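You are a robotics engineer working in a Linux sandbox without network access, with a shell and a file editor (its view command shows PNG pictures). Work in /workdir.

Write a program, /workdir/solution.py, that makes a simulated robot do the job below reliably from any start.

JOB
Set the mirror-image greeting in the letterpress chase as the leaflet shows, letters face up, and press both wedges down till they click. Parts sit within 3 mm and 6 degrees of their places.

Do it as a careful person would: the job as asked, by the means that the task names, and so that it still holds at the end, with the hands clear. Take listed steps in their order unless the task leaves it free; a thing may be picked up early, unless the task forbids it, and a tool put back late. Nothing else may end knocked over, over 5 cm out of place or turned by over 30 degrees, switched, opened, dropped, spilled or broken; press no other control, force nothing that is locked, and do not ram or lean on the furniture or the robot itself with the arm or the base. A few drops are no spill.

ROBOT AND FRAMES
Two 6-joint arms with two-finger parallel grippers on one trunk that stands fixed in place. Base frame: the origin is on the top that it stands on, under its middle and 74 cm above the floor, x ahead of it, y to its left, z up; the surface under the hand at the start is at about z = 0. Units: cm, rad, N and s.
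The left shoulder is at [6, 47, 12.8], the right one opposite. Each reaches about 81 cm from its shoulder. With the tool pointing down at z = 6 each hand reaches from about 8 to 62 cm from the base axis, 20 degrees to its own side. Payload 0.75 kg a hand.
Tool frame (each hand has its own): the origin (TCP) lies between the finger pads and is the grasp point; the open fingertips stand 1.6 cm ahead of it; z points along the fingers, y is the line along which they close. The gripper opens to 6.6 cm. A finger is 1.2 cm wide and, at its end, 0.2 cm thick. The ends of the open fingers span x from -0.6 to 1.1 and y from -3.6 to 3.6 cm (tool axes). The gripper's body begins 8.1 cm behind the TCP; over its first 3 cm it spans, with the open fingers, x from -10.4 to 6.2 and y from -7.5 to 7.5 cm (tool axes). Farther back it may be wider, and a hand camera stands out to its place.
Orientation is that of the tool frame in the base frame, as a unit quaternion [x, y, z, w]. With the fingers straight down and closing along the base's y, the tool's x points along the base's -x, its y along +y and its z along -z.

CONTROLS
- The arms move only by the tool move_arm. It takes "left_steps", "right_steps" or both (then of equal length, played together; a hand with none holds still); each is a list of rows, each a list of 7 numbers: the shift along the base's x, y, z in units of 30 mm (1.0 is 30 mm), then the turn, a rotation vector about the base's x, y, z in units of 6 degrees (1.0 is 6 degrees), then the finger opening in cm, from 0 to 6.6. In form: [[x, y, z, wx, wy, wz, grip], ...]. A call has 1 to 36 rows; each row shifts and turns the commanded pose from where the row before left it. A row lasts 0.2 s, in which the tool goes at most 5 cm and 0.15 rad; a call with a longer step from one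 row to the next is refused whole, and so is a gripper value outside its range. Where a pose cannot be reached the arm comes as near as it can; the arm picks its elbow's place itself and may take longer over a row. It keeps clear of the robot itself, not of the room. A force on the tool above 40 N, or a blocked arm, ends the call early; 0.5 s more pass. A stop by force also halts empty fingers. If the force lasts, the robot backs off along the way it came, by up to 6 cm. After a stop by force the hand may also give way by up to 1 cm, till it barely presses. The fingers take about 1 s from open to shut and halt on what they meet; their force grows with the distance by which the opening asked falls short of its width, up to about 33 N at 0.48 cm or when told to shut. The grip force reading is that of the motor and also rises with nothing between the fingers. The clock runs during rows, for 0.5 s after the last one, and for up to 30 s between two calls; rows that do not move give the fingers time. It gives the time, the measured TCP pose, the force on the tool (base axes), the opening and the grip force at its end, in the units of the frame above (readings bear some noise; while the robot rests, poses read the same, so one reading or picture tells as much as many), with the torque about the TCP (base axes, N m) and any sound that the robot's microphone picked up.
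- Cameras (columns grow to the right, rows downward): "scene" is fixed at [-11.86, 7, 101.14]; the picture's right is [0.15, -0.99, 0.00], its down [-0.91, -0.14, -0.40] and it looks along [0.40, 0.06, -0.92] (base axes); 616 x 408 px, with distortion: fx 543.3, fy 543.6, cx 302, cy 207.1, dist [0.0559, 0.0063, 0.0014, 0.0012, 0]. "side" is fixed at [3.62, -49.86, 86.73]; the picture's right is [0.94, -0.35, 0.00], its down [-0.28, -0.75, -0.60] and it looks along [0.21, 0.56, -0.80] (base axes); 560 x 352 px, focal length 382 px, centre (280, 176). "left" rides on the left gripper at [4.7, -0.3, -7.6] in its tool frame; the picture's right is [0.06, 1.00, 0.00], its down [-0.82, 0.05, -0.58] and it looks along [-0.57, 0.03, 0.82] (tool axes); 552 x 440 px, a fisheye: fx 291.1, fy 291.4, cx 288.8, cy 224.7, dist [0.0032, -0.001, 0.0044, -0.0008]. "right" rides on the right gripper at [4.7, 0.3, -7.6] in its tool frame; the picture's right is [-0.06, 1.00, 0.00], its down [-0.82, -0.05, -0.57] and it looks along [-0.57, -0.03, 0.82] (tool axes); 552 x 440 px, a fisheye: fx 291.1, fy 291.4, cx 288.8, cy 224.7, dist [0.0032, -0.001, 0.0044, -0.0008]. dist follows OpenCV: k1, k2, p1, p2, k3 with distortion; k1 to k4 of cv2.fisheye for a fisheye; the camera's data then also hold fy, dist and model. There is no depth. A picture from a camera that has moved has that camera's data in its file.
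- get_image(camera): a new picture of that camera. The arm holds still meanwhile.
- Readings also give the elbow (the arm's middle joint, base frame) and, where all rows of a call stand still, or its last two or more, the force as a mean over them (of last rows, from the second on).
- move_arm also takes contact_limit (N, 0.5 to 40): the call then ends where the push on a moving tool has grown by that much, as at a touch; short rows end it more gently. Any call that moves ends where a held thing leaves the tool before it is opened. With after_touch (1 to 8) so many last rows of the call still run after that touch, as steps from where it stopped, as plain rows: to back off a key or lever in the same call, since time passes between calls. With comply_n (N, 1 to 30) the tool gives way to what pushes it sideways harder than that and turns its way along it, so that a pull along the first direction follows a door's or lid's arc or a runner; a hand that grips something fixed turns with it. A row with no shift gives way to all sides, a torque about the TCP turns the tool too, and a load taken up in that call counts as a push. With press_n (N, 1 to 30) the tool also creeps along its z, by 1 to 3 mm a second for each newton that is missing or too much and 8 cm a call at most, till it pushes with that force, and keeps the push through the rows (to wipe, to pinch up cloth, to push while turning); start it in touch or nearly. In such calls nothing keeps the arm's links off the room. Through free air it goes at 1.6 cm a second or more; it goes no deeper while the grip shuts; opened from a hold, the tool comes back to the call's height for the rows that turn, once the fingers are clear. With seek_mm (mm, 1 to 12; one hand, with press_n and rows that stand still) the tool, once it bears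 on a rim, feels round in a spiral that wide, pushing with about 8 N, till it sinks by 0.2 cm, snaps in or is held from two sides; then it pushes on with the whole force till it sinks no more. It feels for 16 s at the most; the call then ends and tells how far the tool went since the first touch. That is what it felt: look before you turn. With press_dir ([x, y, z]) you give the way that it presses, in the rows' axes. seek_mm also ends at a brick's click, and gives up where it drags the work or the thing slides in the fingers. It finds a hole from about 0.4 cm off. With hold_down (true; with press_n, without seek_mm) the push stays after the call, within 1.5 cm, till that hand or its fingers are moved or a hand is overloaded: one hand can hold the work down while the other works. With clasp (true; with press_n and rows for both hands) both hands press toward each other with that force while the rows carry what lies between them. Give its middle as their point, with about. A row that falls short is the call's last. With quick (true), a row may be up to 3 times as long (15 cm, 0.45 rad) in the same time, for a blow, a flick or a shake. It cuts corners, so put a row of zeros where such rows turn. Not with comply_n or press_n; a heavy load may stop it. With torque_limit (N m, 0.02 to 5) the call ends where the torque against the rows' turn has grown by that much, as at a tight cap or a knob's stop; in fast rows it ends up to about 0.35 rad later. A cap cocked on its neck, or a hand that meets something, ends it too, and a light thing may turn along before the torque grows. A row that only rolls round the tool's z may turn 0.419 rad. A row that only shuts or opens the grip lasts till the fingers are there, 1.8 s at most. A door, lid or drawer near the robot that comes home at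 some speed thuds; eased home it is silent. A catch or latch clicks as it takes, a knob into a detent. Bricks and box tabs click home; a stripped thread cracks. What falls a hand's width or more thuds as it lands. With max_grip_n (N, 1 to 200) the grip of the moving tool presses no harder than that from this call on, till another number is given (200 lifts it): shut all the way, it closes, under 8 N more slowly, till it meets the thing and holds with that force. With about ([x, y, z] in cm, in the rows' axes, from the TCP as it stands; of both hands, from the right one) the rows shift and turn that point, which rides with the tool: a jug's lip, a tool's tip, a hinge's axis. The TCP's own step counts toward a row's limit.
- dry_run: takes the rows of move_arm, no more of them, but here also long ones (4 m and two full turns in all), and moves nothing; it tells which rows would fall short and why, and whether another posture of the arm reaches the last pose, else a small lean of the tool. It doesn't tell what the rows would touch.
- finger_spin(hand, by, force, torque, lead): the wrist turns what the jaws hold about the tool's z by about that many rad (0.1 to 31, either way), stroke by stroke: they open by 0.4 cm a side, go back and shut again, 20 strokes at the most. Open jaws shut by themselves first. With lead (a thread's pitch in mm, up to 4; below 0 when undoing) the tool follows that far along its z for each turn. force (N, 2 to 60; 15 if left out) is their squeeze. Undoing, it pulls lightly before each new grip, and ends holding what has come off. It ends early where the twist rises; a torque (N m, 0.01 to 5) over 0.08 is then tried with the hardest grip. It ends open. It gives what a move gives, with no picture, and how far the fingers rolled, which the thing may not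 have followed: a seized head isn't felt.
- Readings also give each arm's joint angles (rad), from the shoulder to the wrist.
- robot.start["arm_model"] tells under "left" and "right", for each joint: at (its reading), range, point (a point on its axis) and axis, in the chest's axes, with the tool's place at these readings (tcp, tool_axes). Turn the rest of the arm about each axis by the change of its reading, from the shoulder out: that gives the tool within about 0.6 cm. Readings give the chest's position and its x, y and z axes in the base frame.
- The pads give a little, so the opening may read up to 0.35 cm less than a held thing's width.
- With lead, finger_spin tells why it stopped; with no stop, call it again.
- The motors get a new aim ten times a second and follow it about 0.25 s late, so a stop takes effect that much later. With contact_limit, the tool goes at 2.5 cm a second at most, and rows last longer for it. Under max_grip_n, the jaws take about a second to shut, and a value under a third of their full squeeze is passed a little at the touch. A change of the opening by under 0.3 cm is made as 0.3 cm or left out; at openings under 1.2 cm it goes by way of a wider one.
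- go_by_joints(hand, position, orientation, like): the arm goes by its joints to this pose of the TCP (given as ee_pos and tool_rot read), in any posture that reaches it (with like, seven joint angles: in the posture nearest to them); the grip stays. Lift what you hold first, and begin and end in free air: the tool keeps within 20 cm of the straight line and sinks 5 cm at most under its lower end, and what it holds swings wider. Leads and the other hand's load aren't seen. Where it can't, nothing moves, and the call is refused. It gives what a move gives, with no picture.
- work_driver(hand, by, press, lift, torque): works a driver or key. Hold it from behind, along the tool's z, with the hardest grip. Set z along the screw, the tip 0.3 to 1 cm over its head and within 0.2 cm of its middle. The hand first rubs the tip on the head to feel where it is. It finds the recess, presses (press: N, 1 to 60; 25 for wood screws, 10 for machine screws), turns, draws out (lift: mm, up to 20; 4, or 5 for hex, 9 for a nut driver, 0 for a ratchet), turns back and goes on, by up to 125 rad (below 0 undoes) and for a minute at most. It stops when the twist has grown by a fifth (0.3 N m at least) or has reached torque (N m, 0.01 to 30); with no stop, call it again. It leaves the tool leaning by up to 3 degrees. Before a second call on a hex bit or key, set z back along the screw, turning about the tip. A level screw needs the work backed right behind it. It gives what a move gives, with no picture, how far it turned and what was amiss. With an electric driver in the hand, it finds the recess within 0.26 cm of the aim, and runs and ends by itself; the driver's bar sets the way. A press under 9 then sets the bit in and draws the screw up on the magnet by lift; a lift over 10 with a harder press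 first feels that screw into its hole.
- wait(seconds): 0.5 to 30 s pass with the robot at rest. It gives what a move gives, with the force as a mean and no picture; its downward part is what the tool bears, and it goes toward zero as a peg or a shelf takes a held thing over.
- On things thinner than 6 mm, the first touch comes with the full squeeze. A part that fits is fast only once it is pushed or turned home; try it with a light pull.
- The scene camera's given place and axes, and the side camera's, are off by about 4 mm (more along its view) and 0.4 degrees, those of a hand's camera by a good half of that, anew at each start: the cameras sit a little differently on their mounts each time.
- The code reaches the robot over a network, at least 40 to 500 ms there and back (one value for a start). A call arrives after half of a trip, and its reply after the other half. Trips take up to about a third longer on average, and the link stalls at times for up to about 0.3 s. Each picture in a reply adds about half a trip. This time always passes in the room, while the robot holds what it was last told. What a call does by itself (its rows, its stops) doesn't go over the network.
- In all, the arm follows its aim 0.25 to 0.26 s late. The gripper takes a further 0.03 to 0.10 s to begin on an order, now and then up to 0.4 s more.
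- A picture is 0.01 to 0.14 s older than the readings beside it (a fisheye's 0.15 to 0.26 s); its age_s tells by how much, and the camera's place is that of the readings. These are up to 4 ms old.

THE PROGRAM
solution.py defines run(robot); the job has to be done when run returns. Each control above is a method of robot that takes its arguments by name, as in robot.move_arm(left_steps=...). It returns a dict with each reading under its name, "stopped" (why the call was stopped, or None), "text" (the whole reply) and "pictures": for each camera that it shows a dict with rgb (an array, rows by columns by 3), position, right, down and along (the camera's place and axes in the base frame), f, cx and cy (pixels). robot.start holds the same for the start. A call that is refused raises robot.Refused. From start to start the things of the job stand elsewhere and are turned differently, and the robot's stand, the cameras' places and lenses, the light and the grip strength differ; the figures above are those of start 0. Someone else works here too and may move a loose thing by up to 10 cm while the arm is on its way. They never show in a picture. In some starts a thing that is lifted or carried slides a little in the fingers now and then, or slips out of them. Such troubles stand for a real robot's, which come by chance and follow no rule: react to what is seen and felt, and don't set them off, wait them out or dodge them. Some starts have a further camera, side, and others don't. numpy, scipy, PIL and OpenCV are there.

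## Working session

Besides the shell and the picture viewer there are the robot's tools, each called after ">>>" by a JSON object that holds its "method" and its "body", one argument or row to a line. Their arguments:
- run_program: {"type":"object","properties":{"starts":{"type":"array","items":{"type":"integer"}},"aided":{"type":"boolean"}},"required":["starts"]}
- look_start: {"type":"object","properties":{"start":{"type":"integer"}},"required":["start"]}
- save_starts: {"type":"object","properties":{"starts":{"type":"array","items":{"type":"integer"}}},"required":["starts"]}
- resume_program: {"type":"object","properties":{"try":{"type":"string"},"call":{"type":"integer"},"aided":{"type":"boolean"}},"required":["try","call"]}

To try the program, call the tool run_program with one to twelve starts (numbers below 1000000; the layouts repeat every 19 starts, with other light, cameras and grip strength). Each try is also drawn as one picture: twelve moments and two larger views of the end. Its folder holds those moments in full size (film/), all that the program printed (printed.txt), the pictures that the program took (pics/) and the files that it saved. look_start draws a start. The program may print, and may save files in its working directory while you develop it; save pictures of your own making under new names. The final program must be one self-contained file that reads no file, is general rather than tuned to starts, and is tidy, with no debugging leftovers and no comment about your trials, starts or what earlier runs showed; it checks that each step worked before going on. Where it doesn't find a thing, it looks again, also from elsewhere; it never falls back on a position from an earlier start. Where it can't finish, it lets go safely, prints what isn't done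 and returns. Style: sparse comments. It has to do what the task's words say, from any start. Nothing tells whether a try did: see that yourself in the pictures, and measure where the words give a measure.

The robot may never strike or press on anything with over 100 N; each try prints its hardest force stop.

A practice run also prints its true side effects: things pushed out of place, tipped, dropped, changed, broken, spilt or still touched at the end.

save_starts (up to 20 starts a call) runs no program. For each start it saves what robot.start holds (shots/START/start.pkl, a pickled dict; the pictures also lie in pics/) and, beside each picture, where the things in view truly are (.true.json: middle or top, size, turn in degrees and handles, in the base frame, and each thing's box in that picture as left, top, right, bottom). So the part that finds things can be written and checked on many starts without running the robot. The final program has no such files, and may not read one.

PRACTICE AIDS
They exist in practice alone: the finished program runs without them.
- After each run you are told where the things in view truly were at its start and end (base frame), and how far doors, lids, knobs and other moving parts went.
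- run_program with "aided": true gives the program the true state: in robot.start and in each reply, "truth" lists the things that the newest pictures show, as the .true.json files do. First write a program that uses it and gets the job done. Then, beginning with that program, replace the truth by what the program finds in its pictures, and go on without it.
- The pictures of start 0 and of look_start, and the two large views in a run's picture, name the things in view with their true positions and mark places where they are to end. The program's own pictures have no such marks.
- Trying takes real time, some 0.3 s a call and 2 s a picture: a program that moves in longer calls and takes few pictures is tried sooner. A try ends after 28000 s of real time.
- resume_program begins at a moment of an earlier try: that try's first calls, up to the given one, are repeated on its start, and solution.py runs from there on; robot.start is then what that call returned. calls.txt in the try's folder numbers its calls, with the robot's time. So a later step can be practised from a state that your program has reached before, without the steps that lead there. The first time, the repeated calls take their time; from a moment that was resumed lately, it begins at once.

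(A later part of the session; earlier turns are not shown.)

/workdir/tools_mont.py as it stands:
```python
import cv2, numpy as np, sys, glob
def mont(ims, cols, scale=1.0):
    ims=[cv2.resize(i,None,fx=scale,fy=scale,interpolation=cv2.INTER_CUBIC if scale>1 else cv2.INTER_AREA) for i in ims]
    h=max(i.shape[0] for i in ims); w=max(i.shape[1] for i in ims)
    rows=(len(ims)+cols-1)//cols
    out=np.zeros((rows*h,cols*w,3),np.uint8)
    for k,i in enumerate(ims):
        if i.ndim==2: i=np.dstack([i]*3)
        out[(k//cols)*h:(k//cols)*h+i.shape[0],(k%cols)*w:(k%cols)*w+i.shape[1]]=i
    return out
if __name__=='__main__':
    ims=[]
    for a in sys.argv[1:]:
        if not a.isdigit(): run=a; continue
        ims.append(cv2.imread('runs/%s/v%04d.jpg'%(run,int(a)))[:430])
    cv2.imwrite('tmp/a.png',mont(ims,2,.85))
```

```bash
cd /workdir && sed -n 330,610p src/see.py && cat src/devtail.py src/exp_drop.py cs.py snap.py
```

```text
            r = np.hypot(v[..., 0], v[..., 1]) + 1e-9
            a = np.arctan2(r, v[..., 2])
            s = a * a
            return v[..., :2] * (a * (1 + s * (k[0] + s * (k[1] + s * (k[2] + s * k[3])))) / r)[..., None]
        x, y = (v[..., i] / np.maximum(v[..., 2], 1e-3) for i in (0, 1))
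        s = np.minimum(x * x + y * y, 2.0)
        gain = 1 + s * (k[0] + s * (k[1] + s * k[4]))
        return np.stack([x * gain + 2 * k[2] * x * y + k[3] * (s + 2 * x * x),
                         y * gain + 2 * k[3] * x * y + k[2] * (s + 2 * y * y)], -1)

    def project(self, points):
        return self.lens((points - self.eye) @ self.T[:3, :3]) * self.focal + self.centre

    def motion(self, points):
        """How the points' pixels move with a twist of the world."""
        D = np.stack([(self.project(points + 1e-3 * d) - self.project(points)) * 1e3 for d in (X, Y, Z)], -1)
        return np.concatenate([D, np.cross(points[:, None], D)], -1)

    def rays(self, uv):
        want = (uv - self.centre) / self.focal
        m = want
        for _ in range(3):
            a = norm(m)[..., None] + 1e-9
            v = np.concatenate([m / a * np.sin(a), np.cos(a)] if self.fisheye else [m, np.ones_like(a)], -1)
            m = m + want - self.lens(v)
        return unit(v) @ self.T[:3, :3].T

    def inside(self, uv, margin=4):
        ok = (uv > margin).all(-1) & (uv < [self.width - 1 - margin, self.height - 1 - margin]).all(-1)
        return ok & (norm(uv - self.centre) < self.focal[0] - margin) if self.fisheye else ok

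    def ground(self, uv, z):
        d = self.rays(uv)
        return self.eye + d * ((z - self.eye[2]) / np.minimum(d[..., 2], -0.05))[..., None]

    def cast(self, bodies, rays):
        """Distance, face number and material of the first thing that each ray meets."""
        depth = np.where(rays[:, 2] < -0.02, -self.eye[2] / np.minimum(rays[:, 2], -0.02), 1e3)
        face, material = np.zeros((2, len(rays)), int)
        count = 0
        for body in bodies:
            T = body.world()
            eye = (self.eye - T[:3, 3]) @ T[:3, :3]
            for planes, stuff, middle, radius in body.solids:
                count += 1
                to = T[:3, :3] @ (middle - eye)
                clear = to @ to - radius ** 2
                i = np.flatnonzero(rays @ to > np.sqrt(clear)) if clear > 0 else np.arange(len(rays))
                slope = rays[i] @ (T[:3, :3] @ planes[:, :3].T) + 1e-12
                t = -(planes[:, :3] @ eye + planes[:, 3]) / slope
                entry = np.where(slope < 0, t, -1e9)
                near = entry.max(1)
                hit = (near > 0) & (near < np.where(slope > 0, t, 1e9).min(1)) & (near < depth[i])
                depth[i[hit]], material[i[hit]] = near[hit], stuff
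                face[i[hit]] = count * 32 + entry.argmax(1)[hit]
        return depth, face, material

    def render(self, bodies):
        uv = grid(np.arange(0, self.height, 2), np.arange(0, self.width, 2))[:, ::-1] + 0.5
        depth, _, material = self.cast(bodies, self.rays(uv))
        depth[~self.inside(uv)], material[~self.inside(uv)] = 0, FINGER
        shape = ((self.height + 1) // 2, (self.width + 1) // 2)
        return [cv2.resize(m.reshape(shape).astype(np.float32), (self.width, self.height),
                           interpolation=cv2.INTER_NEAREST) for m in (depth, material)]

    def edges(self, bodies):
        """The points of the bodies' edges that should show, and the materials on their two sides."""
        owner = np.concatenate([np.full(len(b.points), i) for i, b in enumerate(bodies)])
        relief = np.concatenate([b.relief for b in bodies])
        local = np.concatenate([b.points for b in bodies])
        poses = np.array([b.world() for b in bodies])[owner]
        tangent = np.einsum("nij,nj->ni", poses[:, :3, :3], np.concatenate([b.tangents for b in bodies]))
        outward = np.cross(tangent, poses[:, :3, 2])
        facing = (outward * (self.eye - poses[:, :3, 3])).sum(1) > 0
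        local[relief & facing, 2] = BLOCK_BODY
        world = np.einsum("nij,nj->ni", poses[:, :3, :3], local) + poses[:, :3, 3]
        uv, distance = self.project(world), norm(world - self.eye)
        step = self.project(world + 0.01 * tangent) - uv
        normal = unit(step[:, ::-1] * [-1, 1])
        normal[relief & (((self.project(world + 0.01 * outward) - uv) * normal).sum(1) < 0)] *= -1
        steep = (unit(self.eye - world) * poses[:, :3, 2]).sum(1)
        ok = self.inside(uv) & (norm(step) > 0.055) & (~relief | (distance < 27) & (steep > 0.67))
        ok[ok] = self.cast(bodies, unit(world[ok] - self.eye))[0] > distance[ok] - 0.08
        e = {k: v[ok] for k, v in dict(owner=owner, local=local, uv=uv, normal=normal, relief=relief).items()}
        probes = e["uv"][:, None] + np.array([-4, -2.5, -0.4, 0.4, 2.5, 4])[:, None] * e["normal"][:, None]
        _, face, stuff = (a.reshape(-1, 6) for a in self.cast(bodies, self.rays(probes.reshape(-1, 2))))
        e["a"], e["b"] = np.where(e["relief"], INK, stuff[:, 2]), np.where(e["relief"], WOOD, stuff[:, 3])
        e["clean"] = (face[:, 1] == face[:, 2]) & (face[:, 3] == face[:, 4]) | e["relief"]
        plain = (face[:, 2] != face[:, 3]) & (stuff[:, 1] == stuff[:, 2]) & (stuff[:, 3] == stuff[:, 4])
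        finger = np.array([isinstance(b, Fingers) for b in bodies])[e["owner"]]
        ok = np.where(e["relief"], (stuff[:, 2:4] == WOOD).all(1), plain) & (finger | (stuff != FINGER).all(1))
        ok &= ~finger | (np.minimum(e["a"], e["b"]) < IRON)
        e["bold"] = (e["a"] != e["b"]) & ~e["relief"]
        return {k: v[ok] for k, v in e.items()}

    def match(self, e, reach):
        """For each edge point, the best fitting edge within reach pixels and how good it is."""
        s = span(reach + 3, 0.5)
        uv = e["uv"][:, None] + s[:, None] * e["normal"][:, None]
        side = (e["normal"][:, ::-1] * [-1, 1])[:, None]
        colour = sum(sample(self.image, uv + k * side) for k in range(-2, 3)) / 5
        colour = ndimage.gaussian_filter1d(colour, 1.2, axis=1, mode="nearest")
        change = colour[:, 6:-4] - colour[:, 4:-6]
        slope = np.hypot(norm(change), 1.7 * (change[..., 0] - change[..., 2]))
        light, warmth, red = tones(colour)
        low, high = np.minimum(e["a"], e["b"])[:, None], np.maximum(e["a"], e["b"])[:, None]
        rising = (e["a"] < e["b"])[:, None]

        def sides(tone):
            before, after = tone[:, 2:-10], tone[:, 10:-2]
            return np.where(rising, before, after), np.where(rising, after, before)

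        warmer, lighter, redder, woodier = (np.subtract(*sides(t)[::-1]) for t in
                                            (warmth, np.log(light + 0.04), red - 0.47 * warmth, woodiness(colour)))
        # The bed mirrors what stands on it, so close by it need not look grey.
        mirrored = (high >= WOOD) * (reach <= 3) * np.select([low == STEEL, high == ORANGE], [2, 0.35])
        fit = 1.0
        for stuff, tone in zip((low, high), sides(warmth)):
            fit = fit * soft(np.where(stuff >= WOOD, tone - WARM + 0.14, WARM + 0.08 + mirrored - tone) / 0.04)
        rules = ((low == high, 9), ((low == WOOD) & (high == BROWN), redder / 0.04),
                 (mirrored > 1, np.maximum(warmer / 0.1, lighter / 0.3)), (high >= WOOD, warmer / 0.1),
                 (high == FINGER, -lighter / 0.45), (low + high == TABLE + IRON, warmer / 0.05))
        contrast = np.select(*zip(*rules), 0.375 - lighter / 0.24)
        fit = np.where(e["relief"][:, None], soft((-woodier - 0.04) / 0.015), fit * soft(4 * (contrast - 1)))
        peak = (slope[:, 1:-1] >= slope[:, :-2]) & (slope[:, 1:-1] > slope[:, 2:])
        good = peak * fit * np.minimum(slope[:, 1:-1] / (0.04 + 0.06 * light[:, 6:-6]), 1)
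        j = (good * np.sqrt(slope[:, 1:-1]) * np.exp(-(s[6:-6] / reach) ** 2)).argmax(1)
        i = np.arange(len(j))
        lo, mid, hi = slope[i, j], slope[i, j + 1], slope[i, j + 2]
        offset = s[6:-6][j] + peak[i, j] * 0.25 * (lo - hi) / np.minimum(lo - 2 * mid + hi, -1e-6)
        return offset, good[i, j]

    def rate(self, body, poses, depth):
        """How well the body's colours or letter match at each pose, leaving out what is hidden."""
        scores = []
        for chunk in np.array_split(poses, 1 + len(poses) * len(body.skin) // 300000):
            points = (body.skin @ chunk[:, :3, :3].transpose(0, 2, 1) + chunk[:, None, :3, 3]).astype(np.float32)
            uv = self.project(points)
            seen = self.inside(uv) & (sample(depth, uv) > norm(points - self.eye) - 0.5)
            count = np.maximum(seen.sum(1), 1)
            if body.name in GLYPHS:
                a, b = ((m - (m * seen).sum(1, keepdims=True) / count[:, None]) * seen
                        for m in (sample(self.wood, uv), body.wood[None]))
                warm = (sample(self.looks[INK], uv) * seen) @ body.wood / np.maximum(seen @ body.wood, 1)
                score = (a * b).sum(1) / (norm(a) * norm(b) + 1e-6) + np.minimum(warm - 0.85, 0)
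            else:
                score = sum((sample(self.looks[m], uv[:, body.coat == m]) * seen[:, body.coat == m]).sum(1)
                            for m in set(body.coat)) / count
            scores.append(score * np.minimum(seen.mean(1) / 0.6, 1) ** 0.5)
        return np.concatenate(scores)

    def search(self, body, start, steps, depth):
        """Score and pose of the best among the poses start * step."""
        poses = start @ steps
        scores = self.rate(body, poses, depth)
        best = (scores - 1e-3 * norm(norm(steps - np.eye(4)))).argmax()
        return scores[best], poses[best]

    def blobs(self, material):
        """Outlines of the warm patches that lie clear on the table or the chase and that nothing explains."""
        warm = cv2.morphologyEx(np.uint8(self.looks[INK] > 0.5), cv2.MORPH_CLOSE, disc(2))
        taken = cv2.dilate(np.uint8(material >= FINGER), disc(2))
        plain = (self.looks[TABLE] > 0.3) | (material > TABLE)
        for outline in cv2.findContours(warm, cv2.RETR_EXTERNAL, cv2.CHAIN_APPROX_NONE)[0]:
            if cv2.contourArea(outline) < 0.0004 * self.focal[0] ** 2:
                continue
            mask = cv2.fillConvexPoly(np.zeros_like(warm), cv2.convexHull(outline), 1)
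            ring = cv2.dilate(mask, disc(8)) > cv2.dilate(mask, disc(4))
            if plain[ring].mean() > 0.55 and taken[mask > 0].mean() < 0.5:
                yield outline[:, 0].astype(float), mask > 0, not taken[outline[:, 0, 1], outline[:, 0, 0]].any()

    def overlay(self, part, outline, z, tilt=np.eye(4)):
        """The pose, lying at height z, at which the part's silhouette best covers an outline; and how well."""
        def shadow(T):
            corners = apply(T, part.corners)
            return hull(self.eye + (corners - self.eye) * (self.eye[2] / (self.eye[2] - corners[:, 2:])))

        patch = hull(self.ground(outline, 0))
        middle = centroid(patch)
        best = 0, None
        for turns in (span(90, 10) * DEG, span(6, 2) * DEG):
            start = best[1] if best[0] else pose((*middle, z)) @ tilt
            for turn in turns:
                T = pose(w=Z * turn) @ start
                T[:3, 3] = start[:3, 3]
                for _ in range(2):
                    T[:2, 3] += (middle - centroid(shadow(T))) * (1 - (z + 1) / self.eye[2])
                both = cv2.intersectConvexConvex(shadow(T), patch)[0]
                share = both / (cv2.contourArea(shadow(T)) + cv2.contourArea(patch) - both)
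                best = max(best, (share, T), key=first)
        return best


def first(pair):
    return pair[0]


def disc(radius):
    return cv2.getStructuringElement(cv2.MORPH_ELLIPSE, (2 * radius + 1, 2 * radius + 1))


def hull(points):
    return cv2.convexHull(points[:, :2].astype(np.float32))[:, 0]


def centroid(polygon):
    m = cv2.moments(polygon)
    return np.array([m["m10"], m["m01"]]) / m["m00"] if m["m00"] else polygon.mean(0)


def poses_of(steps):
    """Poses from rows of a shift and a rotation vector."""
    poses = np.tile(np.eye(4), (len(steps), 1, 1))
    poses[:, :3, :3], poses[:, :3, 3] = Rotation.from_rotvec(steps[:, 3:]).as_matrix(), steps[:, :3]
    return poses


def flat_steps(half, step, turns):
    return poses_of(grid(span(half, step), span(half, step), [0], [0], [0], turns))


def align(view, camera, bodies):
    """The step of the filter's state that best lays the bodies on their colours, if it is a long one."""
    P = camera.filter.P
    free = (view.render([b for b in bodies if isinstance(b, Fingers)])[1] != FINGER).astype(np.float32)
    points = [apply(b.world(), b.probes[0]) for b in bodies]
    J = np.concatenate([view.motion(p) @ (b.twist() - camera.twist()) for b, p in zip(bodies, points)])
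    uv, coat = view.project(np.concatenate(points)), np.concatenate([b.probes[1] for b in bodies])
    ok = view.inside(uv, -20) & (norm(np.concatenate(points) - view.eye) < 45)
    if ok.sum() < 4:
        return []
    J, uv, coat = J[ok].reshape(-1, len(P)), uv[ok], coat[ok]
    power, modes = (a[..., -3:] for a in np.linalg.eigh(J @ P @ J.T))
    steps = P @ J.T @ modes / np.sqrt(power + 1e-9)
    amounts = grid(*(span(3, max(0.2, 3.5 / np.sqrt(p / len(uv) + 1e-9))) for p in power))
    moved = uv + (amounts @ (J @ steps).T).reshape(len(amounts), -1, 2).astype(np.float32)
    score = sum(sample(cv2.GaussianBlur((view.looks[m] - 0.5) * free, (0, 0), 2.5), moved[:, coat == m]).sum(1)
                for m in set(coat))
    best = (score - 0.3 * (amounts ** 2).sum(1)).argmax()
    return [steps @ amounts[best]] if norm(moved[best] - uv).mean() > 4 else []


def fit(view, camera, bodies, guess, muted=(), reaches=(8, 5, 3, 2)):
    """Iterated Kalman update. Gives the new covariance and each body's points expected and share found."""
    flt = camera.filter
    total = np.zeros(len(flt.P)) + guess
    flt.nudge(total)
    keep = np.array([b not in muted for b in bodies])
    for reach in reaches:
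        view.T = camera.world()
        e = view.edges(bodies)
        offset, good = view.match(e, reach)
        target = e["uv"] + offset[:, None] * e["normal"]
        usable = e["bold"] if reach > 3 else e["clean"]
        use = keep[e["owner"]] & (good > 0.3) & (usable | e["relief"] & (reach < 6))
        for _ in range(3):
            view.T = camera.world()
            poses = np.array([b.world() for b in bodies])[e["owner"]]
            points = np.einsum("nij,nj->ni", poses[:, :3, :3], e["local"]) + poses[:, :3, 3]
            miss = ((view.project(points) - target) * e["normal"]).sum(1)
            rows = np.einsum("ni,nij->nj", e["normal"], view.motion(points))
            weight = use * good / (1 + (miss / max(0.8, reach / 2.5)) ** 2) ** 2 / max(1.5, reach / 2) ** 2
            H, g, own = np.zeros_like(flt.P), np.zeros(len(flt.P)), camera.twist()
            for i in np.unique(e["owner"][use]):
                m, M = e["owner"] == i, bodies[i].twist() - own
                H += M.T @ (rows[m].T * weight[m] @ rows[m]) @ M
                g += M.T @ (rows[m].T @ (weight * miss)[m])
            P = np.linalg.solve(np.eye(len(g)) + flt.P @ H, flt.P)
            step = P @ (H @ total - g) - total
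            flt.nudge(step)
            total += step
    view.T = camera.world()
    telling = e["bold"] | e["relief"]
    found = (good > 0.3) & (np.abs(miss) < 1.3)
    report = {}
    for body in bodies:
        m = telling & np.array([body in (b, b.parent) for b in bodies])[e["owner"]]
        report[body] = (m.sum(), found[m].mean() if m.any() else 0.0)
    view.e, view.miss, view.good = e, miss, good  #DEV
    return (P + P.T) / 2, report


# ======== development wrapper
import time as _time, pickle as _pickle, traceback as _tb, functools as _ft
np.set_printoptions(suppress=True, precision=2, linewidth=200)
_S = dict(n=0, pic=0, truth={}, log=None, job=None, t=0, rec=[])
def _abbr(n): return {'first long bar':'b1','second long bar':'b2','short bar':'b3','long wedge':'w1','short wedge':'w2','heart':'he','flower':'fl','chase':'ch','fingers':'fi'}.get(n,n)
def _log(*a):
    _S['log'].write(' '.join(str(x) for x in a) + '\n'); _S['log'].flush()
def _v(x, f='%.2f'): return '(' + ' '.join(f % a for a in x) + ')'
class _Robot:
    def __init__(s, r): s._r = r; s.start = r.start; s.Refused = r.Refused
    def __getattr__(s, name):
        f = getattr(s._r, name)
        def call(**k):
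            r = f(**k); _S['n'] += 1
            _S['t'] = r.get('time_s', _S['t'])
            if name == 'get_image': _S['picture'] = r['pictures'][k['camera']]
            if r.get('truth'): _S['truth'] = r['truth']
            odd = [x for x in r['text'].split('\n') if 'joints allow a turn' not in x and not x.startswith(('left_', 'right_', 'chest', 'time', 'truth', 'hardest', 'stops so', 'left joints', 'right joints', 'every row'))] if name != 'get_image' else []
            if odd: _log('   #%d %s says: %s' % (_S['n'], name, ' | '.join(odd)[:400]))
            return r
        return call
def _true(b):
    best = None
    for t in _S['truth']:
        n = t['name'].replace('type letter ', '').replace(' block', '').replace('letterpress ', '').replace(' ornament', '').replace(' spacing', '').replace(' locking', '')
        n = n.upper() if len(n) == 1 else n
        if n == b.name or n == 'long bar' and 'long bar' in b.name:
            T = pose((*t['centre'][:2], t['foot_top_z'][0]), Z * (t['yaw'] + (90 if n == 'short wedge' else 0)) * DEG)
            if best is None or norm(T[:3, 3] - b.world()[:3, 3]) < norm(best[0][:3, 3] - b.world()[:3, 3]): best = T, t
    return best
def _rel(j, p):
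    T = inv(j.chase.T) @ p.world(); H = PLACES[p.name]
    o = '%s est%s y%.1f t%.1f' % (_abbr(p.name), _v((T - H)[:3, 3]), wrap(yaw_of(T) - yaw_of(H), p.period) / DEG, np.arccos(min(1, T[2, 2])) / DEG)
    a, c = _true(p), _true(j.chase)
    if a and c:
        T = inv(c[0]) @ a[0]; o += ' true%s y%.0f t%.0f' % (_v((T - H)[:3, 3]), wrap(yaw_of(T) - yaw_of(H), p.period) / DEG, a[1]['tilt'])
    return o
def _overlay(w, a, s=1.5):
    v = w.view; e = v.edges(w.bodies() + [a.fingers]); off, good = v.match(e, 2)
    im = cv2.resize(((v.image[..., ::-1].clip(0, 2) / 2) ** .75 * 255).astype(np.uint8), None, fx=s, fy=s, interpolation=cv2.INTER_CUBIC)
    for u, o, g, b in zip(e['uv'], off, good, e['bold'] | e['relief']):
        if b: cv2.circle(im, tuple(np.round((u + .5) * s - .5).astype(int)), 1, (0, 255, 0) if g > .3 and abs(o) < 1.3 else (0, 0, 255) if g <= .3 else (255, 0, 255), -1)
    cv2.putText(im, str(_S['n']), (5, 25), 0, .8, (0, 255, 255), 2)
    return im
def _wrap(cls, name, after=None, before=None):
    f = getattr(cls, name, None)
    if f is None: return
    @_ft.wraps(f)
    def g(self, *a, **k):
        c = before(self, *a, **k) if before else None
        r = f(self, *a, **k)
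        if after: after(self, r, c, *a, **k)
        return r
    setattr(cls, name, g)
def _looked(w, r, before, arm, *a, **k):
    now = set(w.bodies()); p = arm.held or _S.get('part')
    o = '  #%d look %s' % (_S['n'], arm.side[0]) + ''.join(' %s:%d/%.2f' % (_abbr(b.name), *v) for b, v in w.report.items() if b is p or v[0] >= 12 and (v[1] < .65 or b is w.chase))
    if now - before: o += ' +' + ','.join(_abbr(b.name) for b in now - before)
    if before - now: o += ' LOST ' + ','.join(_abbr(b.name) for b in before - now)
    if p and p.known:
        if w.chase.distance(p.world()[:3, 3]) < 0: o += ' ' + _rel(w, p)
        if arm.held or w.chase.distance(p.world()[:3, 3]) > 0: o += ' tip-in-part' + _v(apply(inv(p.world()), tip_of(arm.T))) + ' lean%.1f' % (lean_of(inv(p.world()) @ arm.T) / DEG)
    _pickle.dump(dict(_S['snap'], after=_state(w), picture=_S['picture'], truth=_S['truth']), open('s%04d.pkl' % _S['n'], 'wb'))
    _log(o + ('' if r else ' UNSEEN')); cv2.imwrite('v%04d.jpg' % _S['n'], _overlay(w, arm), [1, 85])
def _went(arm, r, c, T, *a, **k):
    d = difference(arm.T @ TIP, T @ TIP)
    if _S.get('part') and _S['job'].chase.known: d[:3] = d[:3] @ _S['job'].chase.T[:3, :3]
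    _log('  #%d go %s %s miss%s %s w%.2f F%s' % (_S['n'], arm.side[0], _v(tip_of(T), '%.1f'), _v(d[:3]), _v(d[3:] / DEG, '%.1f'), arm.width, _v(arm.reply[arm.side + '_contact_force'], '%.0f')))
def _step(name):
    def f(j, *a, **k):
        o = []
        if name in ('set', 'press'): _pickle.dump(dict(_state(j), room=j.room), open('c%04d.pkl' % _S['n'], 'wb'))
        for x in a:
            if isinstance(x, Part): _S['part'] = x; o.append(_abbr(x.name))
            elif isinstance(x, Arm): o.append(x.side)
            elif isinstance(x, np.ndarray) and x.shape == (4, 4): o.append(_v(x[:3, 3], '%.1f') + ('lean%.0f yaw%.0f' % (lean_of(x) / DEG, closing_yaw(x) / DEG) if x[2, 2] < 0 else ''))
            elif isinstance(x, np.ndarray): o.append(_v(x, '%.1f'))
            elif isinstance(x, list): o.append(len(x))
            elif isinstance(x, str): o.append(x)
        _S['step'] = name
        _log('#%d t%.0f %s' % (_S['n'], _S['t'], name.upper()), *o)
    return f
def _state(j):
    fr = j.filter.frames; idx = {id(f): i for i, f in enumerate(fr)}
    return dict(P=j.filter.P.copy(), frames=[{k: idx.get(id(v)) if k == 'parent' else np.copy(v) if isinstance(v, np.ndarray) else v for k, v in vars(f).items() if k in ('parent', 'T', 'known', 'error', 'q', 'reading')} for f in fr],
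                arms=[dict(width=a.width, grip=a.grip, command=a.command, sag=a.sag, held=a.held.name if a.held else None, parked=a in j.parked) for a in j.arms], lug_votes=j.lug_votes, spots=list(j.spots), clicked=set(j.clicked), n=_S['n'])
def _restore(j, s):
    fr = j.filter.frames; j.filter.P = s['P'].copy()
    for f, d in zip(fr, s['frames']): vars(f).update({k: (None if v is None else fr[v]) if k == 'parent' else np.copy(v) if isinstance(v, np.ndarray) else v for k, v in d.items()})
    j.parked = {a for a, d in zip(j.arms, s['arms']) if d['parked']}
    for a, d in zip(j.arms, s['arms']): a.width, a.grip, a.command, a.sag, a.held = d['width'], d['grip'], d['command'], d['sag'], j.parts.get(d['held'])
    j.lug_votes, j.spots, j.clicked = s['lug_votes'], list(s['spots']), set(s['clicked'])
def _before(w, arm, *wanted):
    _S['snap'] = dict(before=_state(w), side=arm.side, wanted=[b.name for b in wanted], step=_S.get('step'), part=getattr(_S.get('part'), 'name', None)); return set(w.bodies())
_wrap(World, 'look', _looked, _before)
_wrap(Arm, 'go', _went)
_wrap(Arm, 'send', lambda a, r, c, rows, *x, **k: _S['rec'].append((_S['n'], a.side, a.joints.solve(a.command, a.joints.q), a.joints.q, np.r_[a.reply[a.side + '_contact_force'], a.reply[a.side + '_ft_torque']], tip_of(a.T), len(rows), a.held is not None, _S.get('step'))))
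_wrap(Arm, 'set_grip', lambda arm, r, c, w: _log('  #%d grip %.1f -> %.2f f%.0f' % (_S['n'], w, arm.width, arm.reply[arm.side + '_gripper_force'])))
_wrap(Job, 'plans', lambda j, r, c, *a, **k: _log('  plans', [(round(float(p[0]), 1), p[1].side[0], 'in' if p[3] else 'relay') for p in r[:3]]))
for _n in ('overview', 'set', 'confirm', 'abandon', 'lose', 'pick', 'insert', 'put_down', 'release', 'shove', 'press', 'park', 'inspect', 'right', 'check', 'extract', 'nudge', 'seat'): _wrap(Job, _n, None, _step(_n))
_wrap(Job, '__init__', lambda j, *a: _S.update(job=j))
_run = run
def run(robot):
    _S.update(log=open('log.txt', 'w'), n=0, rec=[], part=None, truth={}); t0 = _time.time()
    _pickle.dump(robot.start, open('start.pkl', 'wb'))
    try: _run(_Robot(robot))
    except Exception: _log(_tb.format_exc()); print(_tb.format_exc()[-600:])
    j = _S['job']; _pickle.dump(_S['rec'], open('rec.pkl', 'wb'))
    for p in j.parts.values():
        if p.known: _log('END', _rel(j, p))
    print('calls %d sim %.0f real %.0f cpu %.0f' % (_S['n'], _S['t'], _time.time() - t0, _time.process_time()))

def _finish(self):
    rng = np.random.default_rng(int(abs(self.robot.start["left_ee_pos"][0] * 1000 + self.robot.start["right_ee_pos"][1] * 7700)))
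    k = int(rng.choice([4, 5, 6, 7, 8, 8, 9, 10, 13]))
    for _ in range(60):
        todo = [p for p in self.order[:k] if not self.in_form(p)]
        if not todo: break
        self.set(todo[0])
    rest = self.order[k:]
    blocks = [p for p in rest if p.name in GLYPHS]; bars = [p for p in rest if p.name in BARS]
    jobs = [(p, True) for p in blocks[:1] + bars[:1] + [self.parts['long wedge']]] + [(p, False) for p in blocks[1:4] + bars[1:2] + [self.parts['short wedge']]]
    cases = []
    for part, over in jobs:
        try:
            self.find([part])
            for _ in range(3):
                cost, arm, grip, parent, goal = self.plans(part, True)[0]
                if self.pick(arm, part, grip): break
            else: continue
            if over:
                p = apply(self.chase.T, [rng.uniform(-8, 6), rng.uniform(-3, 7), 0]); tilt = rng.normal(0, 6, 3) * DEG
            else:
                stops = self.free_poses(part); c = self.cost(arm, np.array([raised(self.carrier(arm, T), 8) for T in stops]))
                p = stops[c.argsort()[rng.integers(30)]][:3, 3]; tilt = None
            best = None
            for yaw in np.arange(0, 360, 15) * DEG + rng.random():
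                T = tool_at((*p[:2], TRAVEL), yaw, 0)
                if over: T = shifted(pose(w=tilt) @ shifted(self.carrier(arm, pose((0, 0, 0), Z * yaw)), -tip_of(self.carrier(arm, pose((0, 0, 0), Z * yaw)))), (*p[:2], TRAVEL))
                elif part.name in GLYPHS: T = tool_at((*p[:2], 9), yaw, [50, -55, 50][len(cases) % 3] * DEG)
                else: T = shifted(pose(w=Z * yaw) @ pose(w=X * [55, -55][k % 2] * DEG) @ tool_at((0, 0, 0), 0, 0), (*p[:2], 10))
                c = self.cost(arm, T) + rng.random() * 3
                if best is None or c < best[0]: best = c, T
            T = best[1]; a = rng.uniform(0, 7); d = np.array([np.cos(a), np.sin(a), 0])
            self.travel(arm, shifted(T, -d * 7))
            rows = [[*(d * 3.5 / 3), 0, 0, 0, g] for g in (0, 5, 5, 5)]
            arm.take(self.robot.move_arm(**{arm.side + '_steps': rows})); arm.grip = 5; arm.anchor()
            arm.held = None; self.lose(part); part.material_saved = True
            self.picture('scene')
            t = _true(part); point = np.array(t[1]['centre']) + rng.normal(0, 1, 3) * [1, 1, 0]
            self.parts_saved = self.identify; self.identify = lambda *a: None
            ns = [_S['n'] for _ in self.circle(point)]
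            del self.identify
            t = _true(part); _log('DROP', part.name, over, ns, t[1]); cases.append((part.name, ns, t[1]))
            _pickle.dump(cases, open('cases.pkl', 'wb'))
            self.spots = []
        except Exception: _log(_tb.format_exc())
Job.finish = _finish
import sys,pickle,cv2,numpy as np
from tools_mont import mont
from snap import *
from snap import _abbr
def cases(run='018'):
    out=[]
    for d in sorted(glob.glob('runs/%s_*'%run)):
        out+=[(d,n,ns,t) for n,ns,t in pickle.load(open(d+'/cases.pkl','rb'))]
    return out
def crop(v,p,r=60,s=2):
    u=v.project(np.array(p,float)); im=((v.image[..., ::-1].clip(0, 2) / 2) ** .75 * 255).astype(np.uint8)
    M=np.array([[s,0,s*(r-u[0])],[0,s,s*(r-u[1])]],float); return cv2.warpAffine(im,M,(2*r*s,2*r*s),flags=cv2.INTER_CUBIC),M
if __name__=='__main__':
    C=cases(); ims=[]
    for i in map(int,sys.argv[1:]):
        d,n,ns,t=C[i]; print(i,d,n,t['tilt'],t['foot_top_z'])
        for k in ns:
            j,arm,s=load('%s/s%04d.pkl'%(d,k),'after'); ims.append(crop(viewof(j,arm,s),t['centre'],50,3)[0])
    cv2.imwrite('tmp/a.png',mont(ims,4,1))
import pickle,glob,re,numpy as np
import solution as S
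from solution import *
from solution import _state,_restore,_abbr
from devtools import truth_poses,truth_of
import os
S._S['log']=open(os.devnull,'w')
class Fake:
    Refused=Exception
    def __init__(s,d): s.start=pickle.load(open(d+'/start.pkl','rb')); s.pic=None
    def get_image(s,camera): return {'pictures':{camera:s.pic}}
_jobs={}
def load(f,which='before'):
    d=f.rsplit('/',1)[0]
    if d not in _jobs: _jobs.clear(); _jobs[d]=Job(Fake(d))
    j=_jobs[d]; s=pickle.load(open(f,'rb')); _restore(j,s[which]); j.robot.pic=s['picture']
    arm=j.arms[s['side']=='right']
    return j,arm,s
def viewof(j,arm,s):
    v=View(s['picture']); v.T=arm.camera.world(); arm.fingers.open_to(arm.width, arm.held is None and arm.width>1); return v
```

```bash
cd /workdir && cp solution.py /tmp/keep.py && ./build.sh && python cs.py 0 4 9 33 19 && cat build.sh ed.py && sed -n 1,12p src/glyphs.py | cut -c1-150
```

```text
0 runs/018_start130 long wedge 0 [3.1, 5.2]
4 runs/018_start135 T 90 [0.0, 2.0]
9 runs/018_start135 O 180 [0.0, 2.3]
33 runs/018_start146 heart 18 [2.4, 5.7]
19 runs/018_start143 second long bar 99 [0.0, 5.3]
#!/bin/bash
cd /workdir
cat src/head.py src/glyphs.py src/see.py src/arm.py src/world.py src/plan.py src/job.py > core.py
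if [ "$1" = final ]; then grep -v '#DEV' core.py > solution.py; else cat core.py src/devtail.py > solution.py; fi
python -c "import solution"
def sub(f,a,b,n=1):
    f='src/'+f+'.py'; s=open(f).read(); assert s.count(a)>=1,(f,a); assert n==0 or s.count(a)==1,('many',f,a); open(f,'w').write(s.replace(a,b))
GLYPHS = {
    "K": (2.71,
          "-99,135 -107,123 -104,107 -68,83 -33,45 -27,30 -33,7 -101,-93 -122,-108 -123,-127 -112,-133 -56,-134 "
          "12,-38 26,-29 34,-39 33,-80 13,-108 10,-127 23,-136 94,-137 118,-133 124,-124 124,-110 120,-103 "
          "100,-93 98,-83 98,51 101,82 125,110 124,128 113,134 24,134 13,118 13,109 19,95 35,78 33,53 26,45 "
          "-25,95 -26,120 -31,133"),
    "N": (2.48,
          "108,130 45,131 32,125 -33,25 -53,4 -60,13 -61,94 -36,113 -36,124 -41,130 -101,128 -110,122 -110,111 "
          "-89,89 -89,-117 -82,-127 -67,-127 -57,-120 5,-20 42,31 51,18 52,-88 49,-98 29,-111 27,-121 37,-129 "
          "99,-129 111,-123 109,-110 94,-104 85,-92 85,91 92,103 109,113"),
    "A": (2.37,
          "17,133 -16,132 -26,123 -87,-86 -108,-116 -100,-131 -47,-137 -20,-133 -15,-114 -28,-90 -22,-70 "
```

View /workdir/tmp/a.png

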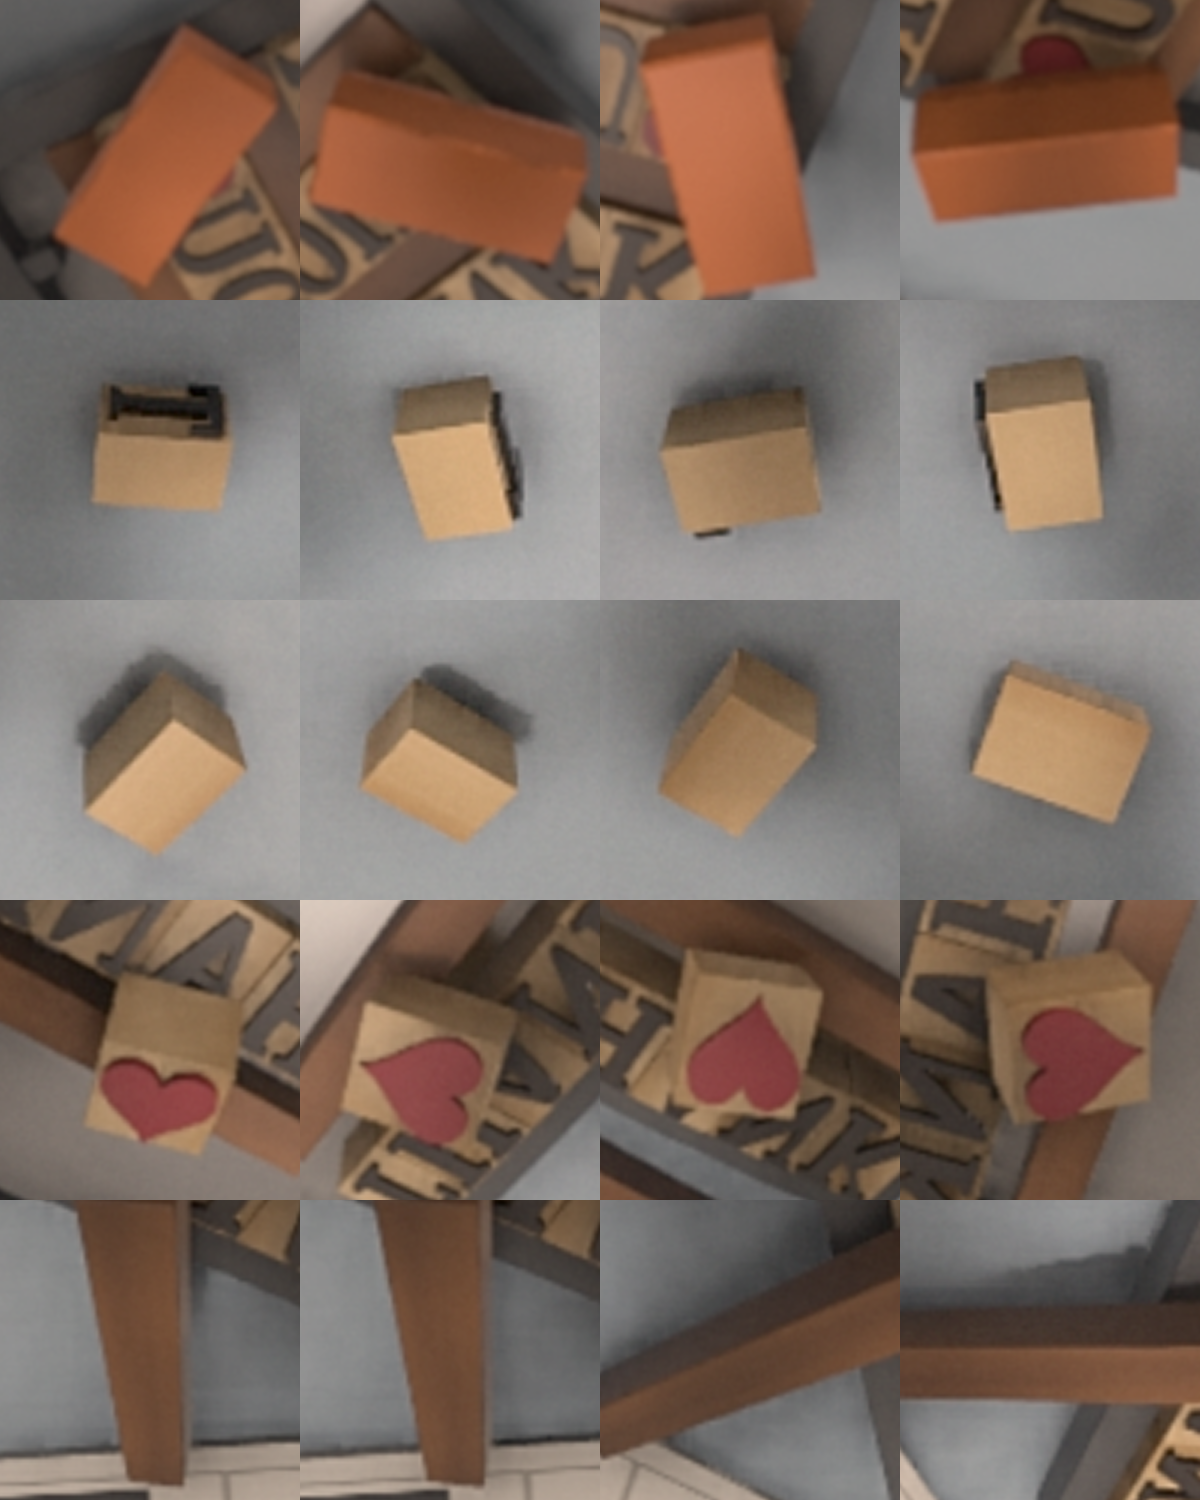

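```bash
cd /workdir && python cs.py 17 32 14 41 10
```

```text
17 runs/018_start138 short wedge 90 [0.0, 2.4]
32 runs/018_start145 short wedge 180 [0.0, 2.1]
14 runs/018_start138 long wedge 90 [0.8, 3.2]
41 runs/018_start147 long wedge 0 [0.8, 2.9]
10 runs/018_start135 second long bar 90 [0.0, 1.6]
```

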